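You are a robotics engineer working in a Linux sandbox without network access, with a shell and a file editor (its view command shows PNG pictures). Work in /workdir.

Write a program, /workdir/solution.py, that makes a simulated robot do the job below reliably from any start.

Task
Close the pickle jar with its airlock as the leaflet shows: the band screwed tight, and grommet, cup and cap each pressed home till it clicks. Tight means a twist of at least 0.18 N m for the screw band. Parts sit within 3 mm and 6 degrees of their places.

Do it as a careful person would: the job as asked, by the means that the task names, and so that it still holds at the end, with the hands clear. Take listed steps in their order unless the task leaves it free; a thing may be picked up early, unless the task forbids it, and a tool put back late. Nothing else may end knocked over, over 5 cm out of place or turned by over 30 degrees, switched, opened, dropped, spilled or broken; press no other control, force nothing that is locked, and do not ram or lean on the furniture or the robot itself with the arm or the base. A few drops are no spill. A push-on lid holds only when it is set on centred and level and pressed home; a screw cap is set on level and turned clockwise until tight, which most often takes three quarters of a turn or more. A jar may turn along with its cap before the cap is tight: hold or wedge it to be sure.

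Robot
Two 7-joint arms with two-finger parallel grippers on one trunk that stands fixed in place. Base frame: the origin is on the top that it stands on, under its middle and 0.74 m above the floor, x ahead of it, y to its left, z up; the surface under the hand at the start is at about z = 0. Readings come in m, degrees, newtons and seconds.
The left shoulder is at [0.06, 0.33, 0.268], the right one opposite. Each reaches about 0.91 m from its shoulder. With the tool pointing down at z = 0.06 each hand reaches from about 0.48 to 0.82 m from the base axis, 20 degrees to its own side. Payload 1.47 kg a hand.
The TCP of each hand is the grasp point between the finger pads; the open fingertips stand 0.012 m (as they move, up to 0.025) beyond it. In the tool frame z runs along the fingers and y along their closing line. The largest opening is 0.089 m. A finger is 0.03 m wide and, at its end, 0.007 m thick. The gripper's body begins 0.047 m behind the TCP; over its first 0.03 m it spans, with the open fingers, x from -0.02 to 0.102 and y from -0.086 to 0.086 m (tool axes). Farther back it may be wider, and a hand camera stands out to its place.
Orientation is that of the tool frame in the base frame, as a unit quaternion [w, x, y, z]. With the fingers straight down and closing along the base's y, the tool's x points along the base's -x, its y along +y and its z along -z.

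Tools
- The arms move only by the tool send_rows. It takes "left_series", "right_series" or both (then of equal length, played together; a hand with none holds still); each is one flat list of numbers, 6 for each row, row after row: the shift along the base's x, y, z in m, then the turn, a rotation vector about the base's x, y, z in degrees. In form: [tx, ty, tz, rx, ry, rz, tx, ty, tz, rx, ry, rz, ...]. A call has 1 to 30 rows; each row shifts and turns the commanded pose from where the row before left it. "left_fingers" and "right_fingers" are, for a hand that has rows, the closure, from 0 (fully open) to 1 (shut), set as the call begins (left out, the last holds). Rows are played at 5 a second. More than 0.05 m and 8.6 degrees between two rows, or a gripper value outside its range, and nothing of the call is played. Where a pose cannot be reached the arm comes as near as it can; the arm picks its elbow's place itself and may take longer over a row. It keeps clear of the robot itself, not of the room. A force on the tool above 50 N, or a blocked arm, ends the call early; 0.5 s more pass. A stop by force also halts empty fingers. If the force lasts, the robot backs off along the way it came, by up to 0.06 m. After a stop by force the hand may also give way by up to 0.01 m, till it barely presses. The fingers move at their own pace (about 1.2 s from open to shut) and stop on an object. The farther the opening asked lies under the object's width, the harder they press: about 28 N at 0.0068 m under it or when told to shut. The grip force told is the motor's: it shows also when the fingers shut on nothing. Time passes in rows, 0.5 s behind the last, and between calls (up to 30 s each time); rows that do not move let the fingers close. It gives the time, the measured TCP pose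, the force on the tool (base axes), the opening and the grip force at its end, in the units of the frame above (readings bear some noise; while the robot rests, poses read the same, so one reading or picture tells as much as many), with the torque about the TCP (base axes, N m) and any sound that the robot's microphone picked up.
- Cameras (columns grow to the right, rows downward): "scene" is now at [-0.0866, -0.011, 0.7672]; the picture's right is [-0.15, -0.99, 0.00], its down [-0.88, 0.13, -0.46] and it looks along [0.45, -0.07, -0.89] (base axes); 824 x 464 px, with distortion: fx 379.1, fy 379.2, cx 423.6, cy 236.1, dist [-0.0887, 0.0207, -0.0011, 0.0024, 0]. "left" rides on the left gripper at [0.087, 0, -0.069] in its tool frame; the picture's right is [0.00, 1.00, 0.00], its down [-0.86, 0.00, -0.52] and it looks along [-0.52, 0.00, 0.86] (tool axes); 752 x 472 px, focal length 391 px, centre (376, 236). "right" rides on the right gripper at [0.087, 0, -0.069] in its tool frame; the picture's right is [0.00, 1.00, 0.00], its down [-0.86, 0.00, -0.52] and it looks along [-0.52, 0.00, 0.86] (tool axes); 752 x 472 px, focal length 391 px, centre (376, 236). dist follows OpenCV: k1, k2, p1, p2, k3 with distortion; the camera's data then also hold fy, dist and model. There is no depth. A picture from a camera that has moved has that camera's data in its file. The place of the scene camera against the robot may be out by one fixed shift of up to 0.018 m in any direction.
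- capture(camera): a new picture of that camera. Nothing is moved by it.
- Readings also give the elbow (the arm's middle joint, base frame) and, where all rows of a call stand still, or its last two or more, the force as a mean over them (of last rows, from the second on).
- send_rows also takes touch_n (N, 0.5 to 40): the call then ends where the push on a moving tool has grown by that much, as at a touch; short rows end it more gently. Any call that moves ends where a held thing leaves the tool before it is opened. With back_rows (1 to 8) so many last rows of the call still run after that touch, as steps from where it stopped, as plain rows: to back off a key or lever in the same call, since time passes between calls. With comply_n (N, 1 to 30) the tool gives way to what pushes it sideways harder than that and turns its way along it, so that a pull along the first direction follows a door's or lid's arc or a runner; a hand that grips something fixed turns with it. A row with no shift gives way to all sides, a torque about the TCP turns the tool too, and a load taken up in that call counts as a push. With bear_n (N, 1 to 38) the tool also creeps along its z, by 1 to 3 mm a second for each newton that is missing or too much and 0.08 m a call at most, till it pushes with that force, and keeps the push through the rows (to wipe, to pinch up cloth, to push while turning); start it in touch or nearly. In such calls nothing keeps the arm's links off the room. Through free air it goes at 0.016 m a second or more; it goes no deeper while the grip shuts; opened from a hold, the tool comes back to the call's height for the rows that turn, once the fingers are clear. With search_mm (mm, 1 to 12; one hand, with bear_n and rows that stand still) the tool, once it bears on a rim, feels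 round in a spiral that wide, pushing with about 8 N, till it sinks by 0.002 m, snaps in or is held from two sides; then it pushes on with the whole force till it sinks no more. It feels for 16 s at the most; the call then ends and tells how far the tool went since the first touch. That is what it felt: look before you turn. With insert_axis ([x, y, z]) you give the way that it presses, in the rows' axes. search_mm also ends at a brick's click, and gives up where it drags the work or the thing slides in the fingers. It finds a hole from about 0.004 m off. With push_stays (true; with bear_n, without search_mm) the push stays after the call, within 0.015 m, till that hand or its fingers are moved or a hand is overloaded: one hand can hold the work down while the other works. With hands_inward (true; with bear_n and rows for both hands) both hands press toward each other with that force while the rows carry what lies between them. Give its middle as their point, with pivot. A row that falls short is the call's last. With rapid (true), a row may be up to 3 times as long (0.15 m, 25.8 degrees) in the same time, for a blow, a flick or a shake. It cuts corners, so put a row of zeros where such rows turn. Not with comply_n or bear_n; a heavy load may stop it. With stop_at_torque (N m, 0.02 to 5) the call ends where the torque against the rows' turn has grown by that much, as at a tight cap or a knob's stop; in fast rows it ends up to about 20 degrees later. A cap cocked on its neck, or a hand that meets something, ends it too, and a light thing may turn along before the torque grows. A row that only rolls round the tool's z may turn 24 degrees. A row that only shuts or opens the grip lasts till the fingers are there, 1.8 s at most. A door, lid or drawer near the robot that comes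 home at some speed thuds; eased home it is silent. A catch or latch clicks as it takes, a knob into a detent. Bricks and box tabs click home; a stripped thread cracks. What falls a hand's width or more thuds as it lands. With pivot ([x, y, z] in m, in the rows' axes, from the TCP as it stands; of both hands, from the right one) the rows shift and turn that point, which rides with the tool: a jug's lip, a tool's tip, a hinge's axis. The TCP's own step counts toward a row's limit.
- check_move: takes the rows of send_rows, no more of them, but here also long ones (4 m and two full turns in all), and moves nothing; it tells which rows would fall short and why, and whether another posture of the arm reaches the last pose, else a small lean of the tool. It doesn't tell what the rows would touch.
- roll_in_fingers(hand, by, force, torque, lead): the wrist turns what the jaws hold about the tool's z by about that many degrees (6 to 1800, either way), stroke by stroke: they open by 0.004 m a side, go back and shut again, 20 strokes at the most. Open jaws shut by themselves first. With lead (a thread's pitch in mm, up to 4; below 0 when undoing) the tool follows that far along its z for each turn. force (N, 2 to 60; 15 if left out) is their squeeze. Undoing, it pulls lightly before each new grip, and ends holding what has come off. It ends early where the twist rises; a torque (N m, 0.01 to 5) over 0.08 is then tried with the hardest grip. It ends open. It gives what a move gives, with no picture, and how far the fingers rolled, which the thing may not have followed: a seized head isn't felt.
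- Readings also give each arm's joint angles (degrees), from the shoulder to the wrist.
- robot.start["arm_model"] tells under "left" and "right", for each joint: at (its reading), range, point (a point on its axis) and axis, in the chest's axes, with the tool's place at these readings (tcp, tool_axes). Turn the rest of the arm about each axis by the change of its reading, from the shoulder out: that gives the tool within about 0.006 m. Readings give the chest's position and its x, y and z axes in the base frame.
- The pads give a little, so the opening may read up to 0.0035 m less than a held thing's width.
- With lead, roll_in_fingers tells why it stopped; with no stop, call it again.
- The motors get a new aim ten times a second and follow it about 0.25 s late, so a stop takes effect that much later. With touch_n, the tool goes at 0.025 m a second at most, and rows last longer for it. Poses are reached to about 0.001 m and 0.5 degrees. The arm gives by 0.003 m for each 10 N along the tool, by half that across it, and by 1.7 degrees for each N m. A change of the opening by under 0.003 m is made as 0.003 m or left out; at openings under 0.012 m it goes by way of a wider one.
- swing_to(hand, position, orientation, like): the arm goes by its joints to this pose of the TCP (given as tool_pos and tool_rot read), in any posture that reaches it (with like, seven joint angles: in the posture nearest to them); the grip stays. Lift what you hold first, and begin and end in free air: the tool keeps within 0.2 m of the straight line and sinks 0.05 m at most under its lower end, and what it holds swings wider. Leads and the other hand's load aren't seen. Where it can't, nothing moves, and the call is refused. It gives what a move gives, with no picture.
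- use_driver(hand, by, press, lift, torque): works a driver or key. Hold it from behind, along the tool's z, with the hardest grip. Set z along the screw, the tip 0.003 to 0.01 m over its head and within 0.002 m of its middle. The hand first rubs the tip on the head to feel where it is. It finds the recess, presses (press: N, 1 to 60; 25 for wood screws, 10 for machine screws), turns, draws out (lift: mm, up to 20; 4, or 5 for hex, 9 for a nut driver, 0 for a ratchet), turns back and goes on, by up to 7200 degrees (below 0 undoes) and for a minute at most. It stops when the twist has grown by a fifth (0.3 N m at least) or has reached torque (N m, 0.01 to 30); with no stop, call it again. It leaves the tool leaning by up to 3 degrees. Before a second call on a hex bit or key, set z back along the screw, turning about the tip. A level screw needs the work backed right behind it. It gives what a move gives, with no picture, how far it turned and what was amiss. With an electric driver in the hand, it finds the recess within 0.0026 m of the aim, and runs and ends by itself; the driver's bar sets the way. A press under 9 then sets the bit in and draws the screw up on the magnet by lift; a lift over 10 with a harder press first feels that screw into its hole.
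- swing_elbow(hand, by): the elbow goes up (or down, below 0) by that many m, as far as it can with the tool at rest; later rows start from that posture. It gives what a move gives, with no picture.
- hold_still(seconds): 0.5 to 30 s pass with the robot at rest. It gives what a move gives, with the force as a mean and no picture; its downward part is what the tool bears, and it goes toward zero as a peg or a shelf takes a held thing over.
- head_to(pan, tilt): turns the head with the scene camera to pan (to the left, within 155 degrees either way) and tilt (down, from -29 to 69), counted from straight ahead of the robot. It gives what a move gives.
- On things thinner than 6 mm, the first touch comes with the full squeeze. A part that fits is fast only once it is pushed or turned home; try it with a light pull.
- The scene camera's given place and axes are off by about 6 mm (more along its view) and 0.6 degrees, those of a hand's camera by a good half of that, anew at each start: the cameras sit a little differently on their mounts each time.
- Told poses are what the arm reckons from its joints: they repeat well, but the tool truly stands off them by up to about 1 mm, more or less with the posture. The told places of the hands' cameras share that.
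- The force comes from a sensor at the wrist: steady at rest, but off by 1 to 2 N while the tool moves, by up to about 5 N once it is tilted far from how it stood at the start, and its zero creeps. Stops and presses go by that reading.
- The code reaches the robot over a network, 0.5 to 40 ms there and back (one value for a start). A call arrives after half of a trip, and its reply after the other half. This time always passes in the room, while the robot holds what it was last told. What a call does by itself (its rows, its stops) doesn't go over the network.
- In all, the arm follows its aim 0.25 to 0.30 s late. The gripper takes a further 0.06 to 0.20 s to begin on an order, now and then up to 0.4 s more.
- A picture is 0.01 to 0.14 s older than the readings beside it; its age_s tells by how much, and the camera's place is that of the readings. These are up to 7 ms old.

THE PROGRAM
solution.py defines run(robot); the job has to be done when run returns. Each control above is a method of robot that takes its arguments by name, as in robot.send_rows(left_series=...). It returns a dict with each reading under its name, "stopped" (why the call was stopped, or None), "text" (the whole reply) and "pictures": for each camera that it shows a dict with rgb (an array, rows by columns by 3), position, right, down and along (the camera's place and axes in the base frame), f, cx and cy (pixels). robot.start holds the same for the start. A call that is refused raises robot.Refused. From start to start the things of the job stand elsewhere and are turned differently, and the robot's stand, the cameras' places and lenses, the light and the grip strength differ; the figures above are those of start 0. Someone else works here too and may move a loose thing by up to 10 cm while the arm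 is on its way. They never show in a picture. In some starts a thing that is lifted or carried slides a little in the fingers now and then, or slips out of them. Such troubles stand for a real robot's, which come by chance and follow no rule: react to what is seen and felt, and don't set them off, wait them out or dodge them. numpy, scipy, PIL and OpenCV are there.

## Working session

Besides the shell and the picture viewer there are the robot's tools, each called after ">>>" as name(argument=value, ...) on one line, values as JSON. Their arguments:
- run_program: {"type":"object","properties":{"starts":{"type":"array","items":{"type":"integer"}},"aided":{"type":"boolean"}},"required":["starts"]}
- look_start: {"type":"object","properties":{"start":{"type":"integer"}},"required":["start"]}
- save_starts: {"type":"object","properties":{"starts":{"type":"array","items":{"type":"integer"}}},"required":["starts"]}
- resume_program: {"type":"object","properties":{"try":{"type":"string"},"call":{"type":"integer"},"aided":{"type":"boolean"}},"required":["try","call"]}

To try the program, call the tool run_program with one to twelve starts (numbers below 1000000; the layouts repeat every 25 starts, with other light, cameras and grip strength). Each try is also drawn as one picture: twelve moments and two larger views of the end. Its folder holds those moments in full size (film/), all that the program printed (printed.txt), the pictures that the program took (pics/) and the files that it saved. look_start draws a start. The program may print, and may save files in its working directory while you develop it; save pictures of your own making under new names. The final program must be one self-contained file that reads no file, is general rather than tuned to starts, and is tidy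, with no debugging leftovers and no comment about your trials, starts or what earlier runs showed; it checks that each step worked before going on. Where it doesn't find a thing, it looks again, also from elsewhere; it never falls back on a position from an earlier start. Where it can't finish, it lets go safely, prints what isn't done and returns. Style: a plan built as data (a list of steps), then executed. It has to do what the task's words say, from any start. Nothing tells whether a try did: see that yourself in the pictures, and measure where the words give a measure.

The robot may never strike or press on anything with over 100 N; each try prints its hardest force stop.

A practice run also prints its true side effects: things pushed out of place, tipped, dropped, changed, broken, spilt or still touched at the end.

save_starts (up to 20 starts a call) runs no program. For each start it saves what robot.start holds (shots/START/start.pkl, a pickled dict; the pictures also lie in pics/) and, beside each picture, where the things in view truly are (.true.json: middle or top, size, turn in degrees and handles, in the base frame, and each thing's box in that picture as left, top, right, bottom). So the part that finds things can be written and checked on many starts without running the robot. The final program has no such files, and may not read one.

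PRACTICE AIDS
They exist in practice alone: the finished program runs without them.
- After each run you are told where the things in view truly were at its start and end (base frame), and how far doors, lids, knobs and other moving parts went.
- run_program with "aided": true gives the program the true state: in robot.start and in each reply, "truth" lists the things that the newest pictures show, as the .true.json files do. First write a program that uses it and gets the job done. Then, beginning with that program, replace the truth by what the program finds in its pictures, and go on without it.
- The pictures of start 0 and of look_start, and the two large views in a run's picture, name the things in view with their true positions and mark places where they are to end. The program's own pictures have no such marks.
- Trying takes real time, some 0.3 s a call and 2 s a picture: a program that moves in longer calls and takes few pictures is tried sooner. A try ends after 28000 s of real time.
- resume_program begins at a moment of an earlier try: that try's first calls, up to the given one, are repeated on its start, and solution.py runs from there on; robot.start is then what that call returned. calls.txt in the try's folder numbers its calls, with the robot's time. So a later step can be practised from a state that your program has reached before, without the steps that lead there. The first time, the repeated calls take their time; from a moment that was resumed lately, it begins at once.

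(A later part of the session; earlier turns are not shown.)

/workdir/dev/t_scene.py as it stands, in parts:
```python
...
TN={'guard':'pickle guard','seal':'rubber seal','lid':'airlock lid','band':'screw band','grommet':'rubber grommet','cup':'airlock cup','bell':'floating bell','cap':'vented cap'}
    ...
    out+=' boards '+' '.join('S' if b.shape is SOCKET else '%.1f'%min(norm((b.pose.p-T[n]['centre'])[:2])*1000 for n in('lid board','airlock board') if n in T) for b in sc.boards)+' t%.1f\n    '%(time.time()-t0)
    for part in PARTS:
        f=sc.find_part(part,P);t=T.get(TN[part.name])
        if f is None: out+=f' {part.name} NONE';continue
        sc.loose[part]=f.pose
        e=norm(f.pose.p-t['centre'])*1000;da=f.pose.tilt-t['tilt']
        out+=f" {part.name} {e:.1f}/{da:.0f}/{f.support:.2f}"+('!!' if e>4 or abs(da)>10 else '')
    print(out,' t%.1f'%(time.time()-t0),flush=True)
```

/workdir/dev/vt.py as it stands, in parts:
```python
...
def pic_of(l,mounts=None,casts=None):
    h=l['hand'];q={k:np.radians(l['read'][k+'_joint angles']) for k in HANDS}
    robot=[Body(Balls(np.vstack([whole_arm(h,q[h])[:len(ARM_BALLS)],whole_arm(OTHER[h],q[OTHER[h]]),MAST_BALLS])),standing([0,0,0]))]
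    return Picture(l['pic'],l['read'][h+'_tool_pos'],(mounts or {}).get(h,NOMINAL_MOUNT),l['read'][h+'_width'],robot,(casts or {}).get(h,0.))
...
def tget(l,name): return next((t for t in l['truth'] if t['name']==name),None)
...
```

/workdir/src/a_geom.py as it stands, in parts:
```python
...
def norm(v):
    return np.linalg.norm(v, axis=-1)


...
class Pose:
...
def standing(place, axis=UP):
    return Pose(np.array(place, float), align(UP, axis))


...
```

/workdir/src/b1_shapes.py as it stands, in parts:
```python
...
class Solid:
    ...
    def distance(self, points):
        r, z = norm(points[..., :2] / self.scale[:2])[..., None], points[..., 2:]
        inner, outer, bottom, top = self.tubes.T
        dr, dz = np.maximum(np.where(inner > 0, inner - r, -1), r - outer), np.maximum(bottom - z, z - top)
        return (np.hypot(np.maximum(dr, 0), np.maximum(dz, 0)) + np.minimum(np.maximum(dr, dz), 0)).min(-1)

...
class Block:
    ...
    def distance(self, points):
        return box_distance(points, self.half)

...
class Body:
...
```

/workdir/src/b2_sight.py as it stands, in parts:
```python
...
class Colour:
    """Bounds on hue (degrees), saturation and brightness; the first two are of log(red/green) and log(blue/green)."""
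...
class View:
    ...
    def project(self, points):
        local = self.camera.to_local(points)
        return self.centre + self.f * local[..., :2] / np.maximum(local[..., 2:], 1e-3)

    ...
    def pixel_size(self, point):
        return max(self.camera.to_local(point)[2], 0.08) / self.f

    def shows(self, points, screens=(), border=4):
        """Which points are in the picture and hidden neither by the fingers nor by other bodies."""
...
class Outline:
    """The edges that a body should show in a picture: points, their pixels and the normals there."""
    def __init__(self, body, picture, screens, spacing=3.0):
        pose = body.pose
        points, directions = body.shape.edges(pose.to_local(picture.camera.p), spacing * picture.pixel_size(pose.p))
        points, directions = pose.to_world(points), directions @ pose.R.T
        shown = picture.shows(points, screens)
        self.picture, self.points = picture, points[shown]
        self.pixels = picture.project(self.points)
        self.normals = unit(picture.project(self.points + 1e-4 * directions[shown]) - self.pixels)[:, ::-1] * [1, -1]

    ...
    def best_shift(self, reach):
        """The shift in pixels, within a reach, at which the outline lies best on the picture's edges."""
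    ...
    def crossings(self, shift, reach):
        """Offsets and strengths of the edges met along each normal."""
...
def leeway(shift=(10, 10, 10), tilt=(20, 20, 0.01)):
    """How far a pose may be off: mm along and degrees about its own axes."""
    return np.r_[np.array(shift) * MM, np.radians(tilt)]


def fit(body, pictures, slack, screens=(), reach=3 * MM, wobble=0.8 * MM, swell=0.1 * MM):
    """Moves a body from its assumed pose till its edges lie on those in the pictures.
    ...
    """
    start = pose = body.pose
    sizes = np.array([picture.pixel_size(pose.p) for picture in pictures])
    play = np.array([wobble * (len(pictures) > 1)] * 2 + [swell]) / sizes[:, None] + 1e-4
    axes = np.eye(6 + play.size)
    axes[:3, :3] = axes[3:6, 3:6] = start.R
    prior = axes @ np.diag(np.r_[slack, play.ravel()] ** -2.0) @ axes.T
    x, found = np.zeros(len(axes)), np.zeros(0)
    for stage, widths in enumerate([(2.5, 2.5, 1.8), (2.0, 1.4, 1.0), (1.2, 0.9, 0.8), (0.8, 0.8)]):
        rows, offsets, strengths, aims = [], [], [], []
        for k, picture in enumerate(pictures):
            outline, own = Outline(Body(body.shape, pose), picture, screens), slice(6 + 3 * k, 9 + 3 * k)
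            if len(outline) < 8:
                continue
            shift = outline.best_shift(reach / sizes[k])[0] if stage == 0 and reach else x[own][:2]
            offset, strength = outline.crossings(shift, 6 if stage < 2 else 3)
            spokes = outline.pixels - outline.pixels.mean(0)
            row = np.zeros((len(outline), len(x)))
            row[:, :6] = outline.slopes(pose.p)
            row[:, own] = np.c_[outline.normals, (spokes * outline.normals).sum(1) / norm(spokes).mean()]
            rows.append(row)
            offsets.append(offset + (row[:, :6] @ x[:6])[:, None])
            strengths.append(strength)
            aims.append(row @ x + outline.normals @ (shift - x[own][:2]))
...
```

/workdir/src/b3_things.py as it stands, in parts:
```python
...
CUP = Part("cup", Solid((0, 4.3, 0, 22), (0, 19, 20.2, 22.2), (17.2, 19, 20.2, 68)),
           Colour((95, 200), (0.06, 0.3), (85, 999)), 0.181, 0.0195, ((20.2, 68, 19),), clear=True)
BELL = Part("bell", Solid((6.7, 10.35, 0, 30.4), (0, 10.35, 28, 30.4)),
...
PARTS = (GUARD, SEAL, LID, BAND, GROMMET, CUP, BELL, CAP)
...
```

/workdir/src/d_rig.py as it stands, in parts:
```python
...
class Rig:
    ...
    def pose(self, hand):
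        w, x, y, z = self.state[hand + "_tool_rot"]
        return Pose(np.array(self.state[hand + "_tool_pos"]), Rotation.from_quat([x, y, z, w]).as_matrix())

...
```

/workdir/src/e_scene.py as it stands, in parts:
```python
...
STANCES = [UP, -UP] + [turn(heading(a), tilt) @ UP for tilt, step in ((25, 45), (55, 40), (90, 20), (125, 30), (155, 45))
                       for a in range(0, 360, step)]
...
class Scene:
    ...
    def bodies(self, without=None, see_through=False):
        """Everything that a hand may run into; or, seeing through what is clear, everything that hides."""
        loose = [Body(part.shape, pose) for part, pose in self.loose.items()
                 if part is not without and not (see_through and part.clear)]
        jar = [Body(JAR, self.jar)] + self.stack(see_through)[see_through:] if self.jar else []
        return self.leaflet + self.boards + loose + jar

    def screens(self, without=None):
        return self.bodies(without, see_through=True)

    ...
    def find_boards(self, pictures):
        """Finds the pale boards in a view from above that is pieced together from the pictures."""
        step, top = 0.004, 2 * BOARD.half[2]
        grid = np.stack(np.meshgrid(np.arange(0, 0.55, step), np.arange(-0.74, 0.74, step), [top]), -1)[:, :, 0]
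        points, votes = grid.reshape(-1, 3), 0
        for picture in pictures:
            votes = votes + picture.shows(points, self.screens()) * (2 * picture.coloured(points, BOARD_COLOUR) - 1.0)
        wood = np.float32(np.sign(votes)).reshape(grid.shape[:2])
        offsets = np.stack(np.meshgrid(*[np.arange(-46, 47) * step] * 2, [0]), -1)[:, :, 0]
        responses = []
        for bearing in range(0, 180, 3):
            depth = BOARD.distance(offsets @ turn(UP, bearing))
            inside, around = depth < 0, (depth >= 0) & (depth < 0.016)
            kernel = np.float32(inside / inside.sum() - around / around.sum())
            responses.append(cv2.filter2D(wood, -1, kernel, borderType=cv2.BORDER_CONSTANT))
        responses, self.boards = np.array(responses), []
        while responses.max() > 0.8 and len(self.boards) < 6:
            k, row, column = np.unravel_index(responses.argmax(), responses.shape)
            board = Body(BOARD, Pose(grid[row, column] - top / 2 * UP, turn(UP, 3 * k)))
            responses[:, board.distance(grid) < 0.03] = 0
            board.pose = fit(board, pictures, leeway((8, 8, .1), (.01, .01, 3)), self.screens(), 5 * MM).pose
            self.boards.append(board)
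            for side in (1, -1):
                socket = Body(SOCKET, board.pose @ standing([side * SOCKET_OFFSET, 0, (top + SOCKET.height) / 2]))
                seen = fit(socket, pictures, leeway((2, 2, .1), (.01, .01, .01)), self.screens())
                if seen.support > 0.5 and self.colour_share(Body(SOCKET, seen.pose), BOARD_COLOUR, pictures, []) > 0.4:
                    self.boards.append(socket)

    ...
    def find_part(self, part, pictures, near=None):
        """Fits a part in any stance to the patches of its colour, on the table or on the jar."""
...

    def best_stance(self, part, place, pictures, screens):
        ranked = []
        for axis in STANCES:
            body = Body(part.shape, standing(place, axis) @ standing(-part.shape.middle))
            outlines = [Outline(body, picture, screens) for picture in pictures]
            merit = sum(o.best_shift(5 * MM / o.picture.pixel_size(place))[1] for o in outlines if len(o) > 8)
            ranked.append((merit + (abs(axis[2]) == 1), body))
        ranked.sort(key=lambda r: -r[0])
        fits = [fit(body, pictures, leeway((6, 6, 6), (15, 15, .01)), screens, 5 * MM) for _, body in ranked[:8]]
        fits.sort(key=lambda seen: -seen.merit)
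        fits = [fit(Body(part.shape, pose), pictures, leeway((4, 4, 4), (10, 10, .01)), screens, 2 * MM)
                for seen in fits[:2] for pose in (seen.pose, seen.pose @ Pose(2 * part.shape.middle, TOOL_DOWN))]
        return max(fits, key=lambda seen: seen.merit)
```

View /workdir/tmp/a.png

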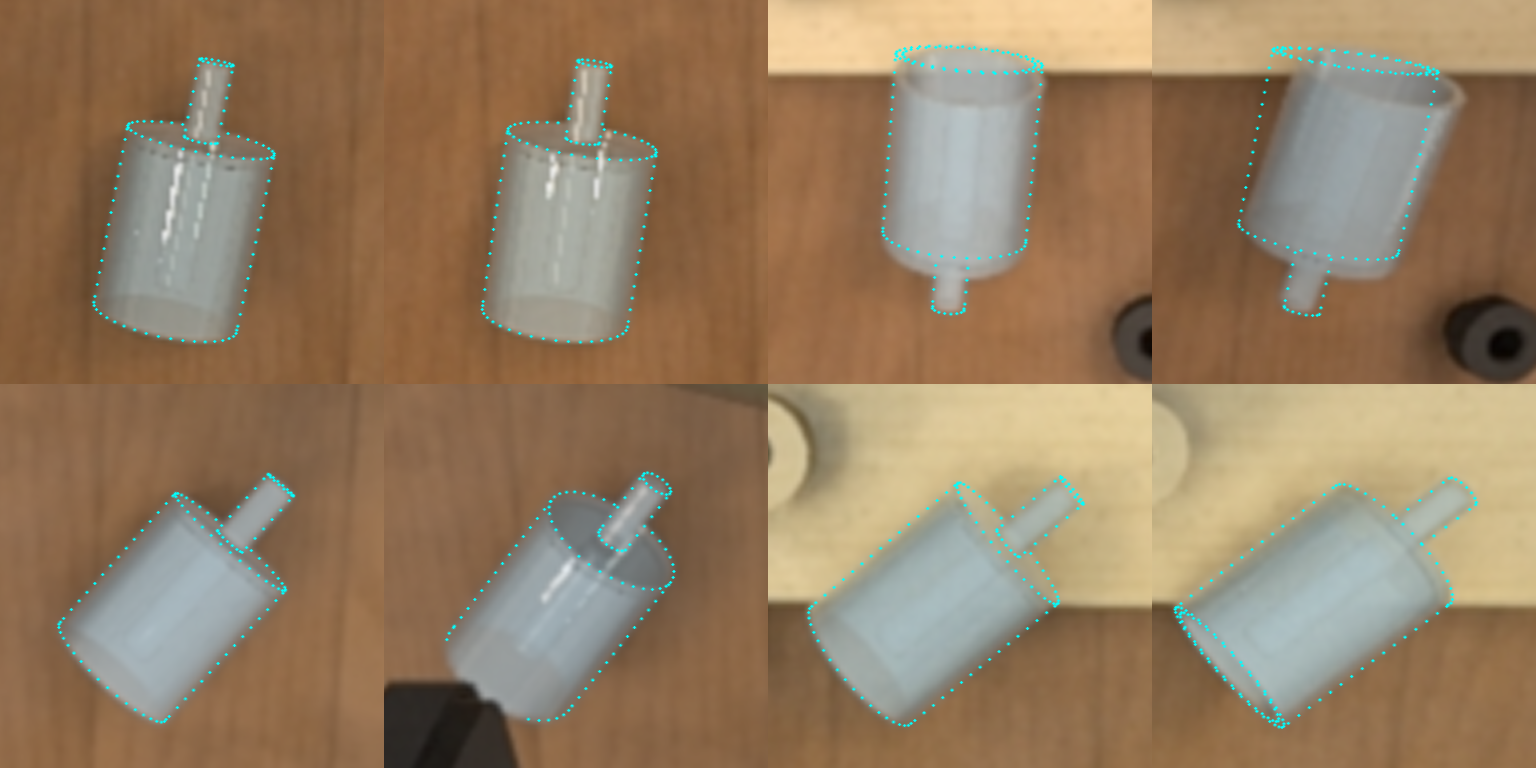

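```bash
cd /workdir; python3 - <<'E'
s=open('src/b2_sight.py').read()
s=s.replace('''        shown = picture.shows(points, screens)
        self.picture, self.points = picture, points[shown]
''','''        shown = np.flatnonzero(picture.shows(points, screens)) if len(points) else np.zeros(0, int)
        shown = np.sort(shown[np.unique(picture.project(points[shown]) // (spacing - 0.5) @ [1, 1000], True)[1]])
        self.picture, self.points = picture, points[shown]
''')
s=s.replace('''    for stage, widths in enumerate([(2.5, 2.5, 1.8), (2.0, 1.4, 1.0), (1.2, 0.9, 0.8), (0.8, 0.8)]):''','''    stages = [(3.5, 3.0, 2.5)] * int(reach > 4 * MM) + [(2.5, 2.5, 1.8), (2.0, 1.4, 1.0), (1.2, 0.9, 0.8), (0.8, 0.8)]
    for stage, widths in enumerate(stages):''')
s=s.replace("outline.crossings(shift, 6 if stage < 2 else 3)","outline.crossings(shift, 2.7 * widths[0])")
open('src/b2_sight.py','w').write(s)
s=open('src/b3_things.py').read()
s=s.replace("Colour((95, 200), (0.06, 0.3), (85, 999))","Colour((50, 235), (0.02, 0.3), (85, 999))")
open('src/b3_things.py','w').write(s)
s=open('src/e_scene.py').read()
a=s.index("    def best_stance")
s=s[:a]+'''    def best_stance(self, part, place, pictures, screens):
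        ranked = []
        for axis in STANCES:
            body = Body(part.shape, standing(place, axis) @ standing(-part.shape.middle))
            outlines = [Outline(body, picture, screens) for picture in pictures]
            merit = sum(o.best_shift(4 * MM / o.picture.pixel_size(place))[1] for o in outlines if len(o) > 8)
            ranked.append((merit + (abs(axis[2]) == 1), body))
        ranked.sort(key=lambda r: -r[0])
        fits = [fit(body, pictures, leeway((6, 6, 6), (15, 15, .01)), screens, 5 * MM) for _, body in ranked[:8]]
        fits.sort(key=lambda seen: -seen.merit)
        fits = [fit(Body(part.shape, pose), pictures, leeway((4, 4, 4), (10, 10, .01)), screens, 2 * MM)
                for seen in fits[:2] for pose in (seen.pose, seen.pose @ Pose(2 * part.shape.middle, TOOL_DOWN))]
        return max(fits, key=lambda seen: seen.merit - 10 * seen.count * max(self.unrest(part, seen.pose) - 4 * MM, 0))

    def unrest(self, part, pose):
        """How far a part at a pose would float above what is under it, or be sunk into it."""
        hull = Body(part.shape, pose).hull()
        return abs(min([hull[:, 2].min()] + [body.distance(hull).min() for body in self.bodies(part)]))
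'''
s=s.replace('''                seen = fit(socket, pictures, leeway((2, 2, .1), (.01, .01, .01)), self.screens())
''','''                seen = fit(socket, pictures, leeway((2, 2, 3), (.01, .01, .01)), self.screens(), 5 * MM, 1.5 * MM)
''')
open('src/e_scene.py','w').write(s)
s=open('dev/t_scene.py').read()
s=s.replace("    print(out,' t%.1f'","""    out+='\\n   near'
    for part in PARTS:
        ls=[l for l in L if l['tag'].startswith(TN[part.name])]
        if len(ls)<2: continue
        t=tget(ls[0],TN[part.name]);f=sc.find_part(part,[pic_of(l,M,casts) for l in ls],np.array(t['centre']))
        if f is None: out+=f' {part.name} NONE';continue
        e=norm(f.pose.p-t['centre'])*1000;da=f.pose.tilt-t['tilt']
        out+=f" {part.name} {e:.1f}/{da:.0f}/{f.support:.2f}"+('!!' if e>2.5 or abs(da)>5 else '')
    print(out,' t%.1f'""")
open('dev/t_scene.py','w').write(s)
E
cd dev; export OMP_NUM_THREADS=1; (python3 t_scene.py 0 > ../tmp/o1.txt 2>&1 & python3 t_scene.py 1 > ../tmp/o2.txt 2>&1; wait); cat ../tmp/o1.txt ../tmp/o2.txt | grep -E "near|NONE|!!|Error|line" | cut -c1-220; grep -c " S " ../tmp/o?.txt
```

```text
   near guard 1.4/0/0.79 seal 0.4/2/0.89 lid 1.0/0/0.84 band 0.5/0/0.73 grommet 0.3/2/0.82 cup 1.0/0/0.79 bell 1.0/1/0.91 cap 0.5/0/0.75  t12.3
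   near guard 17.1/179/0.91!! seal 1.1/0/0.84 lid 1.5/0/0.77 band 0.8/1/0.79 grommet 0.6/1/0.83 cup 0.7/0/0.75 bell 1.9/2/0.87 cap 1.4/2/0.62  t14.2
   near guard 1.0/-2/0.77 seal 0.5/0/0.87 lid 1.0/0/0.81 band 0.7/1/0.84 grommet NONE cup 0.2/-0/0.84 bell 1.9/4/0.91 cap 0.7/0/0.64  t12.6
     guard 2.3/1/0.72 seal 2.5/1/0.87 lid 2.2/0/0.86 band 2.0/0/0.81 grommet 1.6/3/0.90 cup 4.1/-0/0.63!! bell 2.2/4/0.92 cap 1.4/4/0.77
   near guard 17.4/180/0.75!! seal 0.9/0/0.81 lid 1.2/0/0.67 band 1.0/1/0.76 grommet 1.3/1/0.81 cup 1.0/0/0.74 bell 1.6/1/0.86 cap 0.6/1/0.77  t12.7
   near guard 17.4/180/0.81!! seal 0.7/0/0.85 lid 1.5/1/0.72 band 0.6/1/0.76 grommet 0.8/1/0.82 cup 1.7/-1/0.56 bell 1.7/3/0.77 cap 0.5/0/0.66  t13.4
   near guard 0.4/1/0.74 seal 0.7/0/0.86 lid 1.5/0/0.78 band 0.7/1/0.84 grommet 1.0/2/0.82 cup 0.3/-0/0.87 bell 2.5/1/0.93 cap 1.4/1/0.65  t12.6
   near  t6.8
   near guard 0.4/1/0.77 seal 1.7/-0/0.79 lid 1.3/1/0.81 band 0.7/1/0.83 grommet 0.9/-2/0.83 cup 0.9/0/0.73 bell 3.8/12/0.97!! cap 0.5/1/0.75  t13.4
   near guard 2.2/-1/0.72 seal 0.9/-1/0.74 lid 1.5/0/0.71 band 0.5/1/0.79 grommet 0.5/1/0.84 cup 1.6/-0/0.66 bell 0.8/0/0.92 cap 0.7/1/0.77  t12.0
   near guard 2.4/-1/0.66 seal 1.1/0/0.84 lid 1.3/0/0.82 band 1.3/1/0.80 grommet 0.8/1/0.86 cup 0.5/-0/0.75 bell 2.0/1/0.88 cap 0.4/1/0.64  t12.9
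   near guard 2.9/-1/0.63!! seal 1.0/-1/0.77 lid 1.3/0/0.71 band 1.2/1/0.78 grommet 1.7/2/0.86 cup 0.7/-0/0.78 bell 1.4/0/0.89 cap 0.6/0/0.73  t12.8
     guard 5.9/2/0.84!! seal 4.1/1/0.88!! lid 5.3/0/0.88!! band 1.0/0/0.86 grommet 3.6/1/0.83 cup 3.8/0/0.75 bell 4.1/-1/0.82!! cap 5.5/2/0.84!!
   near guard 1.1/0/0.75 seal 0.6/0/0.89 lid 1.4/0/0.76 band 1.0/0/0.83 grommet 1.6/5/0.79 cup 1.6/-0/0.81 bell 1.8/1/0.83 cap 0.9/1/0.71  t12.4
   near guard 1.4/1/0.73 seal 1.5/0/0.84 lid 2.0/1/0.71 band 1.3/0/0.81 grommet 1.4/1/0.79 cup 0.6/0/0.65 bell 1.3/2/0.90 cap 1.6/0/0.65  t13.1
   near guard 0.3/0/0.73 seal 0.9/0/0.83 lid 1.6/1/0.72 band 1.3/0/0.70 grommet 1.8/1/0.82 cup 1.3/0/0.73 bell 2.5/1/0.87 cap 1.3/1/0.63  t11.3
   near guard 1.6/1/0.81 seal 1.7/0/0.74 lid 1.2/0/0.72 band 1.1/0/0.78 grommet 1.2/1/0.78 cup 1.2/-0/0.82 bell 2.0/1/0.92 cap 0.8/0/0.67  t11.2
   near guard 16.7/180/0.85!! seal 0.3/0/0.86 lid 1.0/0/0.88 band 0.9/0/0.83 grommet 0.5/1/0.86 cup 0.7/0/0.70 bell 0.9/3/0.92 cap 3.3/5/0.65!!  t14.8
   near guard 1.5/-1/0.67 seal 1.2/0/0.88 lid 1.7/0/0.72 band 1.4/1/0.78 grommet 0.7/3/0.84 cup 0.7/0/0.75 bell 1.1/-1/0.79 cap 0.8/0/0.68  t12.4
   near guard 1.0/1/0.77 seal 1.1/0/0.84 lid 1.3/0/0.70 band 0.8/0/0.79 grommet 1.3/1/0.82 cup 0.9/-0/0.80 bell 1.0/1/0.91 cap 1.3/0/0.69  t12.7
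../tmp/o1.txt:9
../tmp/o2.txt:9
```

```bash
cd /workdir; ls; ls src dev; wc -l src/*; cat src/a_geom.py src/b1_shapes.py
```

```text
dev
pics
runs
shots
solution.py
src
start0
tab.py
tmp
dev:
__pycache__
ba.py
colors.py
common.py
ex.py
fingcal.py
kin.py
kin2.py
layouts.py
load.py
q.py
shapecal.py
sheet.py
t_scene.py
t_sph.py
tags.py
vis.py
vt.py

src:
a_geom.py
b1_shapes.py
b2_sight.py
b3_things.py
c_space.py
d_rig.py
e_scene.py
  210 src/a_geom.py
  197 src/b1_shapes.py
  229 src/b2_sight.py
   48 src/b3_things.py
  149 src/c_space.py
   89 src/d_rig.py
  185 src/e_scene.py
 1107 total
"""Close the pickle jar with its airlock: find each part with the cameras, fit it and check it."""
from copy import copy
from dataclasses import dataclass, field, replace

import cv2
import numpy as np
from scipy.spatial.transform import Rotation

# ----------------------------------------------------------------------------------------------
# Geometry and kinematics
# ----------------------------------------------------------------------------------------------
MM = 0.001
EX, EY, UP = np.eye(3)
HANDS = ("left", "right")
OTHER = {"left": "right", "right": "left"}
TOOL_DOWN = np.diag([-1.0, 1.0, -1.0])
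OPEN = 0.0889

SHOULDER = {"left": np.array([0.06, 0.33, 0.268]), "right": np.array([0.06, -0.33, 0.268])}
JOINT_SIGN = {"left": np.array([-1.0, 1, -1, 1, -1, 1, -1]), "right": np.ones(7)}
JOINT_LOW = np.radians([-175, -116, -175, -3, -175, -95, -175])
JOINT_HIGH = np.radians([175, 118, 175, 181, 175, 178, 175])
UPPER_ARM = np.array([0.0525, 0, 0.293])
FOREARM = np.array([-0.0775, 0, 0.3425])
WRIST = np.array([-0.076, 0, 0.097])
FLANGE_TO_TCP = 0.1498
FLANGE_TO_TOOL = np.diag([-1.0, -1.0, 1.0])


def unit(v):
    v = np.asarray(v, float)
    return v / (np.linalg.norm(v, axis=-1, keepdims=True) + 1e-12)


def norm(v):
    return np.linalg.norm(v, axis=-1)


def turn(axis, degrees):
    return Rotation.from_rotvec(unit(axis) * np.radians(degrees)).as_matrix()


def from_rotvec(v):
    return Rotation.from_rotvec(v).as_matrix()


def to_rotvec(R):
    return Rotation.from_matrix(R).as_rotvec()


def angle_between(a, b):
    return np.degrees(np.arctan2(norm(np.cross(a, b)), np.dot(a, b)))


def align(a, b):
    """The smallest rotation that takes direction a to direction b."""
    axis = np.cross(a, b)
    return turn(axis if norm(axis) > 1e-9 else across(a)[0], angle_between(a, b))


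def across(axis):
    """Two unit vectors at right angles to an axis and to each other."""
    u = unit(np.cross(axis, EX if abs(axis[0]) < 0.8 else EY))
    return u, np.cross(axis, u)


def heading(degrees):
    return np.array([np.cos(np.radians(degrees)), np.sin(np.radians(degrees)), 0.0])


@dataclass
class Pose:
    p: np.ndarray
    R: np.ndarray

    def to_world(self, points):
        return points @ self.R.T + self.p

    def to_local(self, points):
        return (points - self.p) @ self.R

    def __matmul__(self, other):
        return Pose(self.to_world(other.p), self.R @ other.R)

    def inverse(self):
        return Pose(-self.p @ self.R, self.R.T)

    def shifted(self, by):
        return Pose(self.p + by, self.R)

    def turned(self, R, about=None):
        about = self.p if about is None else about
        return Pose(about + R @ (self.p - about), R @ self.R)

    @property
    def axis(self):
        return self.R[:, 2]

    @property
    def tilt(self):
        return angle_between(self.axis, UP)

    def toward(self, other, share):
        return Pose(self.p + share * (other.p - self.p), from_rotvec(share * to_rotvec(other.R @ self.R.T)) @ self.R)


def standing(place, axis=UP):
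    return Pose(np.array(place, float), align(UP, axis))


def planar_turns(angles, i, j):
    R = np.zeros(np.shape(angles) + (3, 3))
    R[..., 3 - i - j, 3 - i - j] = 1
    R[..., i, i] = R[..., j, j] = np.cos(angles)
    R[..., j, i] = np.sin(angles)
    R[..., i, j] = -R[..., j, i]
    return R


def about_z(angles):
    return planar_turns(angles, 0, 1)


def about_y(angles):
    return planar_turns(angles, 2, 0)


def link_frames(hand, q):
    """Origins and axes of the seven links, the last being the tool, for one or many postures."""
    q = np.asarray(q) * JOINT_SIGN[hand]
    R = [about_z(q[..., 0])]
    for k in range(1, 7):
        R.append(R[-1] @ (about_y if k % 2 else about_z)(q[..., k]))
    R[6] = R[6] @ FLANGE_TO_TOOL
    shoulder = SHOULDER[hand] + 0 * R[0][..., 0]
    elbow = shoulder + R[2] @ UPPER_ARM
    wrist = elbow + R[3] @ FOREARM
    tcp = wrist + R[5] @ WRIST + R[6][..., 2] * FLANGE_TO_TCP
    return [shoulder, shoulder, elbow, elbow, wrist, wrist, tcp], R


def tool_pose(hand, q):
    origins, axes = link_frames(hand, q)
    return Pose(origins[6], axes[6])


def postures_for(hand, pose, samples=240):
    """Elbow-up postures that reach a pose, in closed form for each angle of the last joint."""
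    q7 = np.linspace(JOINT_LOW[6], JOINT_HIGH[6], samples)
    R6 = pose.R @ FLANGE_TO_TOOL @ about_z(-q7)
    wrist = pose.p - pose.R[:, 2] * FLANGE_TO_TCP - R6 @ WRIST - SHOULDER[hand]
    a, b = norm(UPPER_ARM), norm(FOREARM)
    bend = (norm(wrist) ** 2 - a * a - b * b) / (2 * a * b)
    near = np.abs(bend) < 1
    q7, R6, u = q7[near], R6[near], unit(wrist[near])
    q4 = np.arccos(bend[near]) + np.arctan2(*UPPER_ARM[::2]) - np.arctan2(*FOREARM[::2])
    R4 = about_y(q4)
    v = unit(UPPER_ARM + R4 @ FOREARM)
    vx = np.cross(EY, v)
    lean = (R6[:, :, 1] * u).sum(1)
    side = R6[:, :, 1] - lean[:, None] * u
    cos = -(R4[:, :, 2] * v).sum(1) * lean / ((R4[:, :, 2] * vx).sum(1) * norm(side) + 1e-12)
    sin, side = np.sqrt(np.clip(1 - cos ** 2, 0, 1)), unit(side)
    found = []
    for swivel in (1, -1):
        ux = cos[:, None] * side + swivel * sin[:, None] * np.cross(u, side)
        R3 = np.stack([ux, np.cross(u, ux), u], 2) @ np.stack([vx, EY + 0 * v, v], 1)
        M = np.swapaxes(R3 @ R4, 1, 2) @ R6
        q5, q6 = np.arctan2(-M[:, 0, 1], M[:, 1, 1]), np.arctan2(-M[:, 2, 0], M[:, 2, 2])
        s = np.where(R3[:, 2, 0] < 0, 1.0, -1.0)
        q1, q3 = np.arctan2(s * R3[:, 1, 2], s * R3[:, 0, 2]), np.arctan2(s * R3[:, 2, 1], -s * R3[:, 2, 0])
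        q2 = s * np.arccos(np.clip(R3[:, 2, 2], -1, 1))
        found.append(np.stack([q1, q2, q3, q4, q5, q6, q7], 1)[np.abs(cos) <= 1])
    Q = np.vstack(found) * JOINT_SIGN[hand]
    return Q[within_limits(Q)]


def within_limits(q, margin=np.radians(2.0)):
    return ((q > JOINT_LOW + margin) & (q < JOINT_HIGH - margin)).all(-1)


def jacobian(hand, q):
    origins, R = link_frames(hand, q)
    axes = np.stack([R[j][..., 1 if j % 2 else 2] for j in range(7)], -2) * JOINT_SIGN[hand][:, None]
    levers = origins[6][..., None, :] - np.stack(origins, -2)
    return np.swapaxes(np.concatenate([np.cross(axes, levers), 0.3 * axes], -1), -1, -2), Pose(origins[6], R[6])


def follow_line(hand, q, goal):
    """Postures along a straight move, with the least joint motion as the arm makes it; None if it fails."""
    J, start = jacobian(hand, q)
    steps = int(max(norm(goal.p - start.p) / 0.012, norm(to_rotvec(goal.R @ start.R.T)) / 0.1)) + 1
    path, now = [np.array(q)], start
    for k in range(1, steps + 1):
        aim = start.toward(goal, k / steps)
        for _ in range(5):
            error = np.r_[aim.p - now.p, 0.3 * to_rotvec(aim.R @ now.R.T)]
            if norm(error) < 0.0005:
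                break
            q = q + J.T @ np.linalg.solve(J @ J.T + 1e-5 * np.eye(6), error)
            J, now = jacobian(hand, q)
        if norm(error) > 0.001 or not within_limits(q, np.radians(1.0)) or np.abs(q - path[-1]).max() > 0.3:
            return None
        path.append(q)


def fingertip(width):
    """How far the fingertips stand beyond the TCP at an opening."""
    return np.sqrt(0.055 ** 2 - (width / 2 - 0.009) ** 2) - 0.03004


# ----------------------------------------------------------------------------------------------
# Shapes: each tells its distance from points, what it hides, and which edges it shows to an eye
# ----------------------------------------------------------------------------------------------
def box_distance(points, half, rounding=0.0):
    d = np.abs(points) - (np.asarray(half) - rounding)
    return norm(np.maximum(d, 0)) + np.minimum(d.max(-1), 0) - rounding


def span_between(start, step, low, high):
    """The shares of a step between which a coordinate lies within two bounds."""
    step = np.where(np.abs(step) < 1e-9, 1e-9, step)
    a, b = (low - start) / step, (high - start) / step
    return np.maximum(np.minimum(a, b), 0), np.minimum(np.maximum(a, b), 1)


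def points_along(segments, spacing):
    """Evenly spaced points on straight segments, and their directions."""
    points, directions = [np.zeros((0, 3))], [np.zeros((0, 3))]
    for a, b in segments:
        count = int(np.clip(norm(b - a) / spacing, 1, 60))
        points.append(a + (b - a) * ((np.arange(count) + 0.5) / count)[:, None])
        directions.append(np.tile(unit(b - a), (count, 1)))
    return np.vstack(points), np.vstack(directions)


class Solid:
    """A body of revolution about z, made of tubes: inner radius, outer radius, bottom and top in mm.

    Its origin is halfway up. `squash` scales it along y, as a soft part is between the fingers.
    """

    def __init__(self, *tubes, squash=1.0):
        self.given, self.scale = tubes, np.array([1, squash, 1])
        self.tubes = np.array(tubes, float) * MM
        self.height, self.radius = self.tubes[:, 3].max(), self.tubes[:, 1].max()
        self.tubes[:, 2:] -= self.height / 2
        filled = {(r, z): self.filled_quarters(r, z) for r in np.unique(self.tubes[:, :2])
                  for z in np.unique(self.tubes[:, 2:]) if r > 0}
        ridges = np.array([corner for corner, count in filled.items() if count == 1])
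        self.creases = [corner for corner, count in filled.items()
                        if count == 1 or count == 3 and norm(ridges - corner).min() > 1.5 * MM]
        levels = np.unique(self.tubes[:, 2:])
        self.walls = [(self.tubes[(self.tubes[:, 2] <= a) & (self.tubes[:, 3] >= b), 1].max(), a, b)
                      for a, b in zip(levels, levels[1:]) if b - a > 1.5 * MM]
        ring = np.array([heading(a) for a in range(0, 360, 15)])
        self.hull = np.vstack([ring * tube[1] + UP * z for tube in self.tubes for z in tube[2:]]) * self.scale
        self.core = np.vstack([ring * (max(inner, outer / 3) + outer) / 2 + UP * (bottom + top) / 2
                               for inner, outer, bottom, top in self.tubes]) * self.scale
        self.middle = np.average([(a + b) / 2 for _, a, b in self.walls],
                                 weights=[r * r * (b - a) for r, a, b in self.walls]) * UP
        self.extent = max(2 * self.radius, self.height)

    def filled_quarters(self, r, z):
        around = [(r + dr, 0, z + dz) for dr in (-2e-5, 2e-5) for dz in (-2e-5, 2e-5)]
        return int((self.distance(np.array(around)) < 0).sum())

    def distance(self, points):
        r, z = norm(points[..., :2] / self.scale[:2])[..., None], points[..., 2:]
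        inner, outer, bottom, top = self.tubes.T
        dr, dz = np.maximum(np.where(inner > 0, inner - r, -1), r - outer), np.maximum(bottom - z, z - top)
        return (np.hypot(np.maximum(dr, 0), np.maximum(dz, 0)) + np.minimum(np.maximum(dr, dz), 0)).min(-1)

    def hides(self, points, eye, margin):
        start, step = points / self.scale, (eye - points) / self.scale
        nearest = -(start[:, :2] * step[:, :2]).sum(1) / ((step[:, :2] ** 2).sum(1) + 1e-12)
        hidden = np.zeros(len(points), bool)
        for inner, outer, bottom, top in self.tubes:
            a, b = span_between(start[:, 2], step[:, 2], bottom - margin, top + margin)
            ra, rb, least = (norm(start[:, :2] + s[:, None] * step[:, :2]) for s in (a, b, np.clip(nearest, a, b)))
            hidden |= (a < b) & (least < outer + margin) & (np.maximum(ra, rb) > inner - margin)
        return hidden

    def edges(self, eye, spacing):
        flat = (eye / self.scale)[:2]
        bearing, sides = np.degrees(np.arctan2(flat[1], flat[0])), []
        for r, bottom, top in self.walls:
            if norm(flat) > r:
                for sign in (-1, 1):
                    side = r * heading(bearing + sign * np.degrees(np.arccos(r / norm(flat))))
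                    sides.append((side + bottom * UP, side + top * UP))
        points, directions = ([part] for part in points_along(sides, spacing))
        for r, z in self.creases:
            a = np.linspace(0, 2 * np.pi, int(np.clip(2 * np.pi * r / spacing, 16, 120)), endpoint=False)
            points.append(np.c_[r * np.cos(a), r * np.sin(a), z + 0 * a])
            directions.append(np.c_[-np.sin(a), np.cos(a), 0 * a])
        points, directions = np.vstack(points) * self.scale, np.vstack(directions) * self.scale
        seen = ~self.hides(points, eye, -0.15 * MM)
        return points[seen], directions[seen]


class Block:
    """A box about its origin; it shows the edges of its top."""

    def __init__(self, *size):
        self.half = np.array(size) / 2
        self.hull = self.half * [(x, y, z) for z in (1, -1) for x, y in ((1, 1), (1, -1), (-1, -1), (-1, 1))]

    def distance(self, points):
        return box_distance(points, self.half)

    def hides(self, points, eye, margin):
        a, b = span_between(points, eye - points, -self.half - margin, self.half + margin)
        return a.max(1) < b.min(1)

    def edges(self, eye, spacing):
        return points_along(zip(self.hull[:4], np.roll(self.hull[:4], 1, 0)), spacing)


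class Flask:
    """A convex body on its origin, with rounded-square sections (half width and height in mm); it shows its silhouette."""

    def __init__(self, *sections, squareness=4.5):
        self.sections, self.squareness = np.array(sections) * MM, squareness
        ring = np.array([heading(a) for a in range(0, 360, 6)])
        ring /= self.spread(ring)[:, None]
        self.hull = np.vstack([ring * half + UP * z for half, z in self.sections])
        self.bounds = Solid(*[(0, 1.1 * a[0], a[1], b[1]) for a, b in zip(sections, sections[1:])])

    def spread(self, points):
        return (np.abs(points[..., :2]) ** self.squareness).sum(-1) ** (1 / self.squareness)

    def distance(self, points):
        half, z = self.sections.T
        side = np.maximum(self.spread(points) - half.max(), 0.75 * (
            self.spread(points) - np.interp(points[..., 2], z, half)))
        above = points[..., 2] - z[-1]
        return np.hypot(np.maximum(side, 0), np.maximum(above, 0)) + np.minimum(np.maximum(side, above), 0)

    def hides(self, points, eye, margin):
        lift = UP * self.bounds.height / 2
        return self.bounds.hides(points - lift, eye - lift, margin)

    def edges(self, eye, spacing):
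        rays = self.hull - eye
        along = unit(rays.mean(0))
        flat = rays @ np.transpose(across(along)) / (rays @ along)[:, None]
        corners = self.hull[cv2.convexHull(np.float32(flat), returnPoints=False).ravel()]
        return points_along(zip(corners, np.roll(corners, 1, 0)), spacing)


class Balls:
    """Balls given by centre and radius."""

    def __init__(self, balls):
        self.centres, self.radii = balls[:, :3], balls[:, 3]

    def hides(self, points, eye, margin):
        rays, centres = points - eye, self.centres - eye
        length = (rays ** 2).sum(1)[:, None]
        reach = rays @ centres.T
        share = np.clip(reach / length, 0, 1)
        return ((centres ** 2).sum(1) - 2 * share * reach + share ** 2 * length < (self.radii + margin) ** 2).any(1)


class Wires:
    """Bare straight edges."""

    def __init__(self, segments):
        self.segments = segments

    def edges(self, eye, spacing):
        return points_along(self.segments, spacing)


@dataclass
class Body:
    shape: object
    pose: Pose

    def distance(self, points):
        return self.shape.distance(self.pose.to_local(points))

    def hides(self, points, eye, margin=0.6 * MM):
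        return self.shape.hides(self.pose.to_local(points), self.pose.to_local(eye), margin)

    def hull(self):
        return self.pose.to_world(self.shape.hull)

    def may_hide(self, points, eye):
        """A quick test by bounding balls."""
        if not hasattr(self.shape, "hull"):
            return True
        middle = points.mean(0)
        radius = norm(self.shape.hull).max() + norm(points - middle).max()
        ray = middle - eye
        return norm(eye + np.clip((self.pose.p - eye) @ ray / (ray @ ray), 0, 1) * ray - self.pose.p) < radius + MM


def finger_blocks(tool, width):
    """Plates, backings and knuckles of a hand, as bodies that may hide things from a camera."""
    tip, y = fingertip(width), width / 2
    parts = [((.032, .007, .05), (0, y + .0035, tip - .025)), ((.02, .013, .042), (0, y + .0065, tip - .03)),
             ((.024, .06, .04), (0, y + .03, tip - .058))]
    return [Body(Block(*size), tool @ Pose(np.array(at) * [1, side, 1], np.eye(3)))
            for size, at in parts for side in (1, -1)]
```

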